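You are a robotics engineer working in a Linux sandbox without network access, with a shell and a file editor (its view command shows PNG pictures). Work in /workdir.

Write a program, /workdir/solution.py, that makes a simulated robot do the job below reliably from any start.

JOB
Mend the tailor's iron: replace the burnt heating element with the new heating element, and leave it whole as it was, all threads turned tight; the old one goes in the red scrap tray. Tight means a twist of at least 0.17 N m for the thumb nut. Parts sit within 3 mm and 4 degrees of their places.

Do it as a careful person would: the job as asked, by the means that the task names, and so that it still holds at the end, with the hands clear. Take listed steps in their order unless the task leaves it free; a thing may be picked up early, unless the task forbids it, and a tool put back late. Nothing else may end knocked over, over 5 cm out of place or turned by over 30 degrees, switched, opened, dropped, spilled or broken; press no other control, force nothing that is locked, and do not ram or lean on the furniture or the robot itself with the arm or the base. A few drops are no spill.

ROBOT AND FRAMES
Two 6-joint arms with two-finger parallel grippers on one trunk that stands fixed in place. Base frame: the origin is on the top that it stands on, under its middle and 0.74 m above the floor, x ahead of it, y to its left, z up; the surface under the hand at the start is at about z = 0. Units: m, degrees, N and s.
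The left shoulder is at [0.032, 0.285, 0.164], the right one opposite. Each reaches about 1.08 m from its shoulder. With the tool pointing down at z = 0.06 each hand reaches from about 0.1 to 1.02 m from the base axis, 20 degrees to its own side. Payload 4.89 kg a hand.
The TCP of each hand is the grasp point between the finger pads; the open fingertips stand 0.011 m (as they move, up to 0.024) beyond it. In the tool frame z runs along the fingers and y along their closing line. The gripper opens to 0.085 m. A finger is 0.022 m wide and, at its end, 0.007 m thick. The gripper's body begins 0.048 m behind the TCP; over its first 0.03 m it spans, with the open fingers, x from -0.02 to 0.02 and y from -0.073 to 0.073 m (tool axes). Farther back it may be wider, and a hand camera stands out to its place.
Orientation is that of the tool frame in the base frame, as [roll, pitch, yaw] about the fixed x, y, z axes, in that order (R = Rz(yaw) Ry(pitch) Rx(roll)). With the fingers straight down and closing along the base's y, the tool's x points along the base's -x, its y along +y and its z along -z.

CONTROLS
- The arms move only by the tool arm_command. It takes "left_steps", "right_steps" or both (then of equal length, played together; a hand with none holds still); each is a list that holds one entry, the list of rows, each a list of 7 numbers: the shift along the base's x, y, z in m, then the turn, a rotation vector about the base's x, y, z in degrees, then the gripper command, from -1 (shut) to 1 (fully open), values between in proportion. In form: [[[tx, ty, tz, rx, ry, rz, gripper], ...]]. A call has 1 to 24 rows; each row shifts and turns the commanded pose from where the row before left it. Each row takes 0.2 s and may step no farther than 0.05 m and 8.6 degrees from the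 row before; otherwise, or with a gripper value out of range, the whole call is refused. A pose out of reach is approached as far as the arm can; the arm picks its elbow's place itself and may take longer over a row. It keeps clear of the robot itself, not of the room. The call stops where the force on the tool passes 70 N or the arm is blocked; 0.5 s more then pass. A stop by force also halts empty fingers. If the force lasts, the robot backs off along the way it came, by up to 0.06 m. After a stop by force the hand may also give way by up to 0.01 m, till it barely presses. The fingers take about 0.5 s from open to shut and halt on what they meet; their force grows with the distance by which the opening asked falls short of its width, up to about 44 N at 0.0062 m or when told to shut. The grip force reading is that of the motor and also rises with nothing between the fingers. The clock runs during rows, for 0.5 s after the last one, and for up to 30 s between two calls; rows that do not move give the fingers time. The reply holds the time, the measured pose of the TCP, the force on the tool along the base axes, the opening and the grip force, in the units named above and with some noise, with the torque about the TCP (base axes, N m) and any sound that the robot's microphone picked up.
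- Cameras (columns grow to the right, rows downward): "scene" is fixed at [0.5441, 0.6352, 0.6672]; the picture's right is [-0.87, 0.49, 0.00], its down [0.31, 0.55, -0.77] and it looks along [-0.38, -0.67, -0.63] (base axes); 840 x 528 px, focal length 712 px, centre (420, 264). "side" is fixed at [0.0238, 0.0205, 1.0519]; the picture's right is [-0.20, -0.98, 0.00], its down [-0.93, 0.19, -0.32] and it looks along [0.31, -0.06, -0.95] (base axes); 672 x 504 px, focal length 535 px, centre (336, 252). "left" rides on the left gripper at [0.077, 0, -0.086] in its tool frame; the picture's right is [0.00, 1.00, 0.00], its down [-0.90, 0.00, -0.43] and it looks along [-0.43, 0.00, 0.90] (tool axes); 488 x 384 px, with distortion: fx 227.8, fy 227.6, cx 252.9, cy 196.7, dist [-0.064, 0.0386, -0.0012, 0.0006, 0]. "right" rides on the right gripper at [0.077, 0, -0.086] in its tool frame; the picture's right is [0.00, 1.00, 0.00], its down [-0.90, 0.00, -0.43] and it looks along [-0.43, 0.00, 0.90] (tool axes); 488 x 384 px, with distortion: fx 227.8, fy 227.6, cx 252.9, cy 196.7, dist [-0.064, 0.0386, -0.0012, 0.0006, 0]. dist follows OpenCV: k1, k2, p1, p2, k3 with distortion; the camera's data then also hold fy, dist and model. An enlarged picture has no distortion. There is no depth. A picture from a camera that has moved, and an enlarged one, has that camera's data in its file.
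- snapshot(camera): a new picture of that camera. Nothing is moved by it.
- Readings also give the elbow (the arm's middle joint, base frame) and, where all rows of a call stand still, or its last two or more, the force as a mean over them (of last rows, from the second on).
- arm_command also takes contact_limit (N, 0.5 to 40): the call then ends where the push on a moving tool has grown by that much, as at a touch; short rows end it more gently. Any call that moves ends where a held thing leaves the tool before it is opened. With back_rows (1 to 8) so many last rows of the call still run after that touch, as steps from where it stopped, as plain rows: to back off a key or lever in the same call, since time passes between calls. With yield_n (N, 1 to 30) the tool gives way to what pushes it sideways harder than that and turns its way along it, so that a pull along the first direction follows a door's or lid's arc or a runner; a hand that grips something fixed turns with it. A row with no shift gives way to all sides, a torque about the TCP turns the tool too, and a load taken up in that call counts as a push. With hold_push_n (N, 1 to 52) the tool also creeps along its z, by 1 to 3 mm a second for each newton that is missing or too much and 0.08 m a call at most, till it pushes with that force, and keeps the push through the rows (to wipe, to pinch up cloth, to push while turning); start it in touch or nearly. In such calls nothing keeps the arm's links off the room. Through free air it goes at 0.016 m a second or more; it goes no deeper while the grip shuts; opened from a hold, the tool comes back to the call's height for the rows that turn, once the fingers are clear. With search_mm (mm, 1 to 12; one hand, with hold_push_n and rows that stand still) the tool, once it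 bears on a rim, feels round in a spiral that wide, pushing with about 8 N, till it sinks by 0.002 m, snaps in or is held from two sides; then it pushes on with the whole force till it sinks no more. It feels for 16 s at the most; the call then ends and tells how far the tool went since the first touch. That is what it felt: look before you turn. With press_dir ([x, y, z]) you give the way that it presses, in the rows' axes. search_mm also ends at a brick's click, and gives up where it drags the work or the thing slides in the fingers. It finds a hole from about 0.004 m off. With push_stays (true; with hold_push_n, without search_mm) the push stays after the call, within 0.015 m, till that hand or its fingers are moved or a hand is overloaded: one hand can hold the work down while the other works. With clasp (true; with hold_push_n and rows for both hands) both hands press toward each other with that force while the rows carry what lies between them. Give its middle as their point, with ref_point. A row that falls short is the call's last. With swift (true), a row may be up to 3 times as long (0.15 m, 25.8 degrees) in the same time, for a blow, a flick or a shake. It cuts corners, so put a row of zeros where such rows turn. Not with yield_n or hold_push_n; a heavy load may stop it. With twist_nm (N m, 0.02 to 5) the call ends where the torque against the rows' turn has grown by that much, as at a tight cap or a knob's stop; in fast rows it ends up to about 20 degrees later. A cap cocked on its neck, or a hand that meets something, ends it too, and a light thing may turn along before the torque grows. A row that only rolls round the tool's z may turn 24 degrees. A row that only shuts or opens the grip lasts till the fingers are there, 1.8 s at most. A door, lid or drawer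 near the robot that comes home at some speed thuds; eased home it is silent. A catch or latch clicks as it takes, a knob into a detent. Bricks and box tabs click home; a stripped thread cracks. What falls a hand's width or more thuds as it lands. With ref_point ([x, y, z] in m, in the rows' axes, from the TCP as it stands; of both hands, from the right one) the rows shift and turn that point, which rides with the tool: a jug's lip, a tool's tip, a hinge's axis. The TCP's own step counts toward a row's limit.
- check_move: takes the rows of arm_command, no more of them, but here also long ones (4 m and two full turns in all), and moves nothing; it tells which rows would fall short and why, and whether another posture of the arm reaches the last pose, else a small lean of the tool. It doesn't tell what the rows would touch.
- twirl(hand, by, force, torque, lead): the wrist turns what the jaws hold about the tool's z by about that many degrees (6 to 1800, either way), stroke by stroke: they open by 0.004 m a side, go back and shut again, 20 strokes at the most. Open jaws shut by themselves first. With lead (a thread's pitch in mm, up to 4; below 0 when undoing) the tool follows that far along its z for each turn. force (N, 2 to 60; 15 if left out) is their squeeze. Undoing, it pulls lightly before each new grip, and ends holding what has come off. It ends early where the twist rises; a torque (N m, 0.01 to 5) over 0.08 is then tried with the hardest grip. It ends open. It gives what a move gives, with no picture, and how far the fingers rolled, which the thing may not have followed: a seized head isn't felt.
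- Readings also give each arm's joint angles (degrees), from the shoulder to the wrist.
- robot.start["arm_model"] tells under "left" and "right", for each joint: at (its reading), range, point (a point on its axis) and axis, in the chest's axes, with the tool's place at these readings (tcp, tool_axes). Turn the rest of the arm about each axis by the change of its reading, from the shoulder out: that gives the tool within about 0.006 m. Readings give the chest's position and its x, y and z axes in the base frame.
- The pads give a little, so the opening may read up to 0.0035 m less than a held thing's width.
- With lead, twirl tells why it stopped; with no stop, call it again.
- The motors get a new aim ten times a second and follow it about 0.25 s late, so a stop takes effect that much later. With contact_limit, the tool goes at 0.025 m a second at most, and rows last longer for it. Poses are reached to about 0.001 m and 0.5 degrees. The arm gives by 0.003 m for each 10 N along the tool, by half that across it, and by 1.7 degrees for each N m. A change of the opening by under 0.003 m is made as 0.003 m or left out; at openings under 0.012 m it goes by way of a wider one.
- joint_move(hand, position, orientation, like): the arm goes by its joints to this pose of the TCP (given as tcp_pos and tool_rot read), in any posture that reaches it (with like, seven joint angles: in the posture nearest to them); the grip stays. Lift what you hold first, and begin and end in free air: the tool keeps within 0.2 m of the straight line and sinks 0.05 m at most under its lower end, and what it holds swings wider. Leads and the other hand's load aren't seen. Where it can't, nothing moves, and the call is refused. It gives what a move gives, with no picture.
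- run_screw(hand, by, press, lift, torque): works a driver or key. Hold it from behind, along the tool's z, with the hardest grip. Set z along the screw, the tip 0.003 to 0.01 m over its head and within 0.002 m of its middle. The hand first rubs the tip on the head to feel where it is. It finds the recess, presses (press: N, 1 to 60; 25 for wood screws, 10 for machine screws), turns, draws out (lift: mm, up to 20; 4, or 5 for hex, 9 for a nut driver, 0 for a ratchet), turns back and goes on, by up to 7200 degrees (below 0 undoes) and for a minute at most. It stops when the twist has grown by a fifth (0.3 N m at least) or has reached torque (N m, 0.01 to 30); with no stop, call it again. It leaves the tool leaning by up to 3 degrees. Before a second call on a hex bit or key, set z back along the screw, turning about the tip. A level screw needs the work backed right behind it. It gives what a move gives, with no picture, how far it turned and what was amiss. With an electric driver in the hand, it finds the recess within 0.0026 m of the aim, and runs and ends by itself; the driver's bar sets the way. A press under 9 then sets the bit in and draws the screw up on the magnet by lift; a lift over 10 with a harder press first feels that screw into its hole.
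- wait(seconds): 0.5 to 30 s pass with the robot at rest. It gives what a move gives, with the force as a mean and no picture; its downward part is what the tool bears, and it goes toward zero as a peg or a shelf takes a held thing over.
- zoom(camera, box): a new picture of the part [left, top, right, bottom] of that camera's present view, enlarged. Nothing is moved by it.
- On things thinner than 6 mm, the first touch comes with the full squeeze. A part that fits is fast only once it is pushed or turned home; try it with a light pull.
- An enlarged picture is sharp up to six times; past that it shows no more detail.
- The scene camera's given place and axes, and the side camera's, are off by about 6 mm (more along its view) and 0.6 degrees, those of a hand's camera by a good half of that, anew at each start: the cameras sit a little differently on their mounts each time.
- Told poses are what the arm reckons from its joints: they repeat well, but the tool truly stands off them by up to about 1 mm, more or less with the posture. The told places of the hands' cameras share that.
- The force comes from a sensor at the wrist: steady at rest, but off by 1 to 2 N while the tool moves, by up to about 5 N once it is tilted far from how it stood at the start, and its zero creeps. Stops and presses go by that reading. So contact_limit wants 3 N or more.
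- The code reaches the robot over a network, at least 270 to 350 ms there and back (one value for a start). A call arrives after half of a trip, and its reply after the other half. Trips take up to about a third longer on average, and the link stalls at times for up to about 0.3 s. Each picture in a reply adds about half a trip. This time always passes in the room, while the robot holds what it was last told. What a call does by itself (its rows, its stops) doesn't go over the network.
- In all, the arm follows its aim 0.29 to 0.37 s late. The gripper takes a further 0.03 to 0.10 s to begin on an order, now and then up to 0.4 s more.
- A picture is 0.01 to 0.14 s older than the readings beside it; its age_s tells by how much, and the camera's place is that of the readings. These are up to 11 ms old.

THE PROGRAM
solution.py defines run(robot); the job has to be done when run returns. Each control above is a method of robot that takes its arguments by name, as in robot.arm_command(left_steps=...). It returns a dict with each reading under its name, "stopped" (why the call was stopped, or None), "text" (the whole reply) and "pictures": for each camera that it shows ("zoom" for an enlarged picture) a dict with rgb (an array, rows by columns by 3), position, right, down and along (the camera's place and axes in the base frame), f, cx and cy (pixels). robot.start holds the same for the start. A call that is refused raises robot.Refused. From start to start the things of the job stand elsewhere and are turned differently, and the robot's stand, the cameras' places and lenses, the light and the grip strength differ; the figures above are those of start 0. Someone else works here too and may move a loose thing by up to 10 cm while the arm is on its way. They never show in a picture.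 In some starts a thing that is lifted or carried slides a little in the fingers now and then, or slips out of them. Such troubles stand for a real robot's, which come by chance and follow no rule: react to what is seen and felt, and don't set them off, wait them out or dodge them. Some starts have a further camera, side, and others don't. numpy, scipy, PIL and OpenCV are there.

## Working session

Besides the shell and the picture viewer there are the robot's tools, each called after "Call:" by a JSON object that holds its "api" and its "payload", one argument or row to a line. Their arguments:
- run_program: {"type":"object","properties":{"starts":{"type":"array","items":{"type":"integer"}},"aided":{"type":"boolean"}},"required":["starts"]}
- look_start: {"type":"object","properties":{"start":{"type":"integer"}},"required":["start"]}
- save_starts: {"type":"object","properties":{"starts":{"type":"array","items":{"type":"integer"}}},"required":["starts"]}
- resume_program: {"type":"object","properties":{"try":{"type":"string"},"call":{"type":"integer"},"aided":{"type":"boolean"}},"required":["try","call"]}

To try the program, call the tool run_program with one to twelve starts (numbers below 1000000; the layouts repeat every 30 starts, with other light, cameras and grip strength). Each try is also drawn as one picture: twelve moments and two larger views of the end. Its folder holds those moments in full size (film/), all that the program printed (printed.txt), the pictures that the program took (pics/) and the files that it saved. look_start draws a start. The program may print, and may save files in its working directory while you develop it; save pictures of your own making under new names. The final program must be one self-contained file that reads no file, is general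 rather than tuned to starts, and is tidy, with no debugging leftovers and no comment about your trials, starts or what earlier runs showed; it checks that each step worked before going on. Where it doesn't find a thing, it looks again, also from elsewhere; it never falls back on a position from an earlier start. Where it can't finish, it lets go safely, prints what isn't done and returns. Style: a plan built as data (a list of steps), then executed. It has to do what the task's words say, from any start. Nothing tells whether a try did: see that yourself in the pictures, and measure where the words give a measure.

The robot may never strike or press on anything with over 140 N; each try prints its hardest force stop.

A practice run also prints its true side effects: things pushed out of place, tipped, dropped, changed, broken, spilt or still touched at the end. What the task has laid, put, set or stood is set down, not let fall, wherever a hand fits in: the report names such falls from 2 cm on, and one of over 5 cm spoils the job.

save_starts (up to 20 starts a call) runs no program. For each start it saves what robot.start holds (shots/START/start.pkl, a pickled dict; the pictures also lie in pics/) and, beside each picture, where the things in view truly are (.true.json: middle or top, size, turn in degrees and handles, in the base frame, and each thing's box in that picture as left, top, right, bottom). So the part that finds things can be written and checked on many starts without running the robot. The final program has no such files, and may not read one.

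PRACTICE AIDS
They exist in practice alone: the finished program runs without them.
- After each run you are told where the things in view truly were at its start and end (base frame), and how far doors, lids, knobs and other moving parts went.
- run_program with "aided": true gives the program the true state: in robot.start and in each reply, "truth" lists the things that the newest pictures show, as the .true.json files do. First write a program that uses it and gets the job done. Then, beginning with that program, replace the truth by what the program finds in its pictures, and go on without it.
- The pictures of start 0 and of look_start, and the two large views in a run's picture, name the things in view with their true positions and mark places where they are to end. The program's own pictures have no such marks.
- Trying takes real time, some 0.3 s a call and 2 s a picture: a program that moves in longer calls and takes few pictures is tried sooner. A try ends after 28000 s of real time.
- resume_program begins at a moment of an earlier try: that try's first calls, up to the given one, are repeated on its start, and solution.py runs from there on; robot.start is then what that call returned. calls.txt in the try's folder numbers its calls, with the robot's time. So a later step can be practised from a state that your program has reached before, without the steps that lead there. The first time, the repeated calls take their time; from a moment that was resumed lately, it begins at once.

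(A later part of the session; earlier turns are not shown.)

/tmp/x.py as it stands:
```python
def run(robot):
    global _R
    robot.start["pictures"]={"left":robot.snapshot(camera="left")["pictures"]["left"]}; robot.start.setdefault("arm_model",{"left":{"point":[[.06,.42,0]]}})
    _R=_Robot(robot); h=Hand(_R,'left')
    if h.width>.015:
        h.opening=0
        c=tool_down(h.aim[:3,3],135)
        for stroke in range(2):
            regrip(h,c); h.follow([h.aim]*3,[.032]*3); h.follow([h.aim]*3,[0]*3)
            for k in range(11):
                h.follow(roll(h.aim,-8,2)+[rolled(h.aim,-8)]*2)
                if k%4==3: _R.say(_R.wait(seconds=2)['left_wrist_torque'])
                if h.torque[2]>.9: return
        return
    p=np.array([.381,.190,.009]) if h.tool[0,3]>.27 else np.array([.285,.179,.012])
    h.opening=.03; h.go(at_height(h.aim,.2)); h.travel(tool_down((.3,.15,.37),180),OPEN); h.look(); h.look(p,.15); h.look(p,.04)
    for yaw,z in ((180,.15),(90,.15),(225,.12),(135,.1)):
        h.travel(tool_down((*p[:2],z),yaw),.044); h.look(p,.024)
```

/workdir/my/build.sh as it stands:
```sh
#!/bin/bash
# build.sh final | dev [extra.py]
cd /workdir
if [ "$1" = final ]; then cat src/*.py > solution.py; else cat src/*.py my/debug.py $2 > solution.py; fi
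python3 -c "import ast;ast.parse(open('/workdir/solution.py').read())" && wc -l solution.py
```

Call:
{"api": "run_program", "payload": {
  "starts": [4,8,13,21,22,27],
  "aided": true
}}

```text
start 4: the program ran to its end; ended at 1602 s after 461 calls; force stops 0; side effects: none; picture: runs/029_start4/film.png
truly, at the start (base frame, m): new heating element middle [0.307, -0.397, 0.022], turned -55.0 degrees; iron hood middle [0.29, -0.076, 0.076], turned -90.0 degrees; thumb nut middle [0.29, 0.026, 0.071], turned -90.0 degrees; thumb nut middle [0.29, -0.162, 0.071], turned -90.0 degrees; red scrap tray inside top [0.355, 0.195, 0.004], turned -90.0 degrees; leaflet middle [0.578, -0.137, 0.133], turned -93.0 degrees; scrap tray middle [0.355, 0.195, 0.014], turned -90.0 degrees; iron soleplate middle [0.29, -0.085, 0.043], turned -90.0 degrees
truly, at the end (base frame, m): new heating element middle [0.29, -0.084, 0.038], turned -90.0 degrees; iron hood middle [0.289, -0.078, 0.076], turned -90.0 degrees; thumb nut middle [0.29, 0.025, 0.071], turned -67.0 degrees; thumb nut middle [0.289, -0.163, 0.071], turned -77.0 degrees; burnt heating element middle [0.356, 0.194, 0.016], turned 180.0 degrees; red scrap tray inside top [0.355, 0.195, 0.004], turned -90.0 degrees; valve weight middle [0.345, 0.52, 0.027], turned -90.0 degrees; element rest middle [0.33, -0.34, 0.007], turned -90.0 degrees; handwheel middle [0.265, 0.52, 0.022], turned -90.0 degrees; safety valve middle [0.345, 0.59, 0.031], turned -90.0 degrees; steam cock middle [0.265, 0.584, 0.034], turned -90.0 degrees; fittings board middle [0.305, 0.555, 0.009], turned -90.0 degrees
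The iron is mended.
calls 461 time 1601.4 MB 206

start 8: the program ran to its end; ended at 1539 s after 483 calls; force stops 0; side effects: none; picture: runs/029_start8/film.png
truly, at the start (base frame, m): new heating element middle [0.265, -0.292, 0.026], turned -16.0 degrees; iron hood middle [0.29, 0.024, 0.076], turned -90.0 degrees; thumb nut middle [0.29, 0.126, 0.071], turned -90.0 degrees; thumb nut middle [0.29, -0.062, 0.071], turned -90.0 degrees; red scrap tray inside top [0.355, 0.295, 0.004], turned -90.0 degrees; leaflet middle [0.547, -0.052, 0.133], turned -100.0 degrees; element rest middle [0.33, -0.24, 0.007], turned -90.0 degrees; scrap tray middle [0.355, 0.295, 0.014], turned -90.0 degrees
truly, at the end (base frame, m): iron hood middle [0.289, 0.023, 0.076], turned -90.0 degrees; thumb nut middle [0.29, 0.125, 0.071], turned -154.0 degrees; thumb nut middle [0.289, -0.063, 0.071], turned -68.0 degrees; burnt heating element middle [0.355, 0.295, 0.016], turned 180.0 degrees; red scrap tray inside top [0.355, 0.295, 0.004], turned -90.0 degrees; scrap tray middle [0.355, 0.295, 0.014], turned -90.0 degrees; valve weight middle [0.345, 0.62, 0.027], turned -90.0 degrees
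[251] put in the new element: the fingers did not shut on the new element
The iron is mended.
calls 483 time 1539.1 MB 205

start 13: the program ran to its end; ended at 1541 s after 472 calls; force stops 0; side effects: none; picture: runs/029_start13/film.png
truly, at the start (base frame, m): new heating element middle [0.208, -0.26, 0.026], turned 166.0 degrees; iron hood middle [0.24, -0.026, 0.076], turned -90.0 degrees; thumb nut middle [0.24, 0.076, 0.071], turned -90.0 degrees; thumb nut middle [0.24, -0.112, 0.071], turned -90.0 degrees; red scrap tray inside top [0.305, 0.245, 0.004], turned -90.0 degrees; leaflet middle [0.535, -0.161, 0.133], turned -85.0 degrees; scrap tray middle [0.305, 0.245, 0.014], turned -90.0 degrees; element rest middle [0.28, -0.29, 0.007], turned -90.0 degrees
truly, at the end (base frame, m): new heating element middle [0.24, -0.033, 0.038], turned -90.0 degrees; iron hood middle [0.239, -0.026, 0.076], turned -90.0 degrees; thumb nut middle [0.24, 0.076, 0.071], turned -157.0 degrees; thumb nut middle [0.239, -0.112, 0.071], turned -156.0 degrees; burnt heating element middle [0.306, 0.244, 0.016], turned 179.0 degrees; red scrap tray inside top [0.305, 0.245, 0.004], turned -90.0 degrees; leaflet middle [0.535, -0.161, 0.133], turned -85.0 degrees
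The iron is mended.
calls 472 time 1540.9 MB 206

start 21: the program ran to its end; ended at 1587 s after 477 calls; force stops 0; side effects: none; picture: runs/029_start21/film.png
truly, at the start (base frame, m): new heating element middle [0.174, -0.266, 0.023], turned 174.0 degrees; iron hood middle [0.24, 0.024, 0.076], turned -90.0 degrees; thumb nut middle [0.24, 0.126, 0.071], turned -90.0 degrees; thumb nut middle [0.24, -0.062, 0.071], turned -90.0 degrees; red scrap tray inside top [0.305, 0.295, 0.004], turned -90.0 degrees; leaflet middle [0.521, -0.029, 0.133], turned -100.0 degrees; scrap tray middle [0.305, 0.295, 0.014], turned -90.0 degrees; element rest middle [0.28, -0.24, 0.007], turned -90.0 degrees
truly, at the end (base frame, m): new heating element middle [0.24, 0.018, 0.038], turned -90.0 degrees; iron hood middle [0.239, 0.025, 0.076], turned -90.0 degrees; thumb nut middle [0.239, 0.127, 0.071], turned -71.0 degrees; thumb nut middle [0.24, -0.061, 0.071], turned -126.0 degrees; burnt heating element middle [0.307, 0.296, 0.016], turned 180.0 degrees; red scrap tray inside top [0.305, 0.295, 0.004], turned -90.0 degrees; scrap tray middle [0.305, 0.295, 0.014], turned -90.0 degrees
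The iron is mended.
calls 477 time 1586.6 MB 205

start 22: the program ran to its end; ended at 1506 s after 468 calls; force stops 0; side effects: none; picture: runs/029_start22/film.png
truly, at the start (base frame, m): new heating element middle [0.251, -0.307, 0.022], turned -169.0 degrees; iron hood middle [0.29, 0.024, 0.076], turned -90.0 degrees; thumb nut middle [0.29, 0.126, 0.071], turned -90.0 degrees; thumb nut middle [0.29, -0.062, 0.071], turned -90.0 degrees; red scrap tray inside top [0.355, 0.295, 0.004], turned -90.0 degrees; leaflet middle [0.57, -0.084, 0.133], turned -80.0 degrees; scrap tray middle [0.355, 0.295, 0.014], turned -90.0 degrees; element rest middle [0.331, -0.239, 0.007], turned -90.0 degrees
truly, at the end (base frame, m): new heating element middle [0.29, 0.018, 0.038], turned -90.0 degrees; iron hood middle [0.289, 0.024, 0.076], turned -90.0 degrees; thumb nut middle [0.29, 0.126, 0.071], turned -154.0 degrees; thumb nut middle [0.289, -0.062, 0.071], turned -130.0 degrees; burnt heating element middle [0.354, 0.294, 0.016], turned 180.0 degrees; red scrap tray inside top [0.355, 0.295, 0.004], turned -90.0 degrees; scrap tray middle [0.355, 0.295, 0.014], turned -90.0 degrees; valve weight middle [0.345, 0.62, 0.027], turned -90.0 degrees
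The iron is mended.
calls 468 time 1506.1 MB 204

start 27: the program ran to its end; ended at 1782 s after 582 calls; force stops 0; side effects: tailor nut1 is still touched; picture: runs/029_start27/film.png
truly, at the start (base frame, m): new heating element middle [0.391, -0.31, 0.026], turned 78.0 degrees; iron hood middle [0.29, -0.026, 0.076], turned -90.0 degrees; thumb nut middle [0.29, 0.076, 0.071], turned -90.0 degrees; thumb nut middle [0.29, -0.112, 0.071], turned -90.0 degrees; red scrap tray inside top [0.355, 0.245, 0.004], turned -90.0 degrees; leaflet middle [0.596, -0.133, 0.133], turned -85.0 degrees; scrap tray middle [0.355, 0.245, 0.014], turned -90.0 degrees; iron soleplate middle [0.29, -0.035, 0.043], turned -90.0 degrees; element rest middle [0.33, -0.29, 0.007], turned -90.0 degrees
truly, at the end (base frame, m): new heating element middle [0.391, -0.31, 0.026], turned 78.0 degrees; iron hood middle [0.29, -0.027, 0.076], turned -90.0 degrees; thumb nut middle [0.29, 0.141, 0.009], turned -132.0 degrees; thumb nut middle [0.291, -0.113, 0.071], turned -90.0 degrees; red scrap tray inside top [0.355, 0.245, 0.004], turned -90.0 degrees; iron soleplate middle [0.29, -0.036, 0.043], turned -90.0 degrees; element rest middle [0.33, -0.29, 0.007], turned -90.0 degrees; leaflet middle [0.596, -0.133, 0.133], turned -85.0 degrees; scrap tray middle [0.355, 0.245, 0.014], turned -90.0 degrees; valve weight middle [0.345, 0.57, 0.027], turned -90.0 degrees
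[209] take off the tip nut: the thumb nut is nowhere to be seen
[337] take off the tip nut: the thumb nut is nowhere to be seen
[452] take off the tip nut: the thumb nut is nowhere to be seen
[562] take off the tip nut: the thumb nut is nowhere to be seen
[582] the thumb nut met something on its way
DEV STOP
calls 582 time 1781.4 MB 176
```

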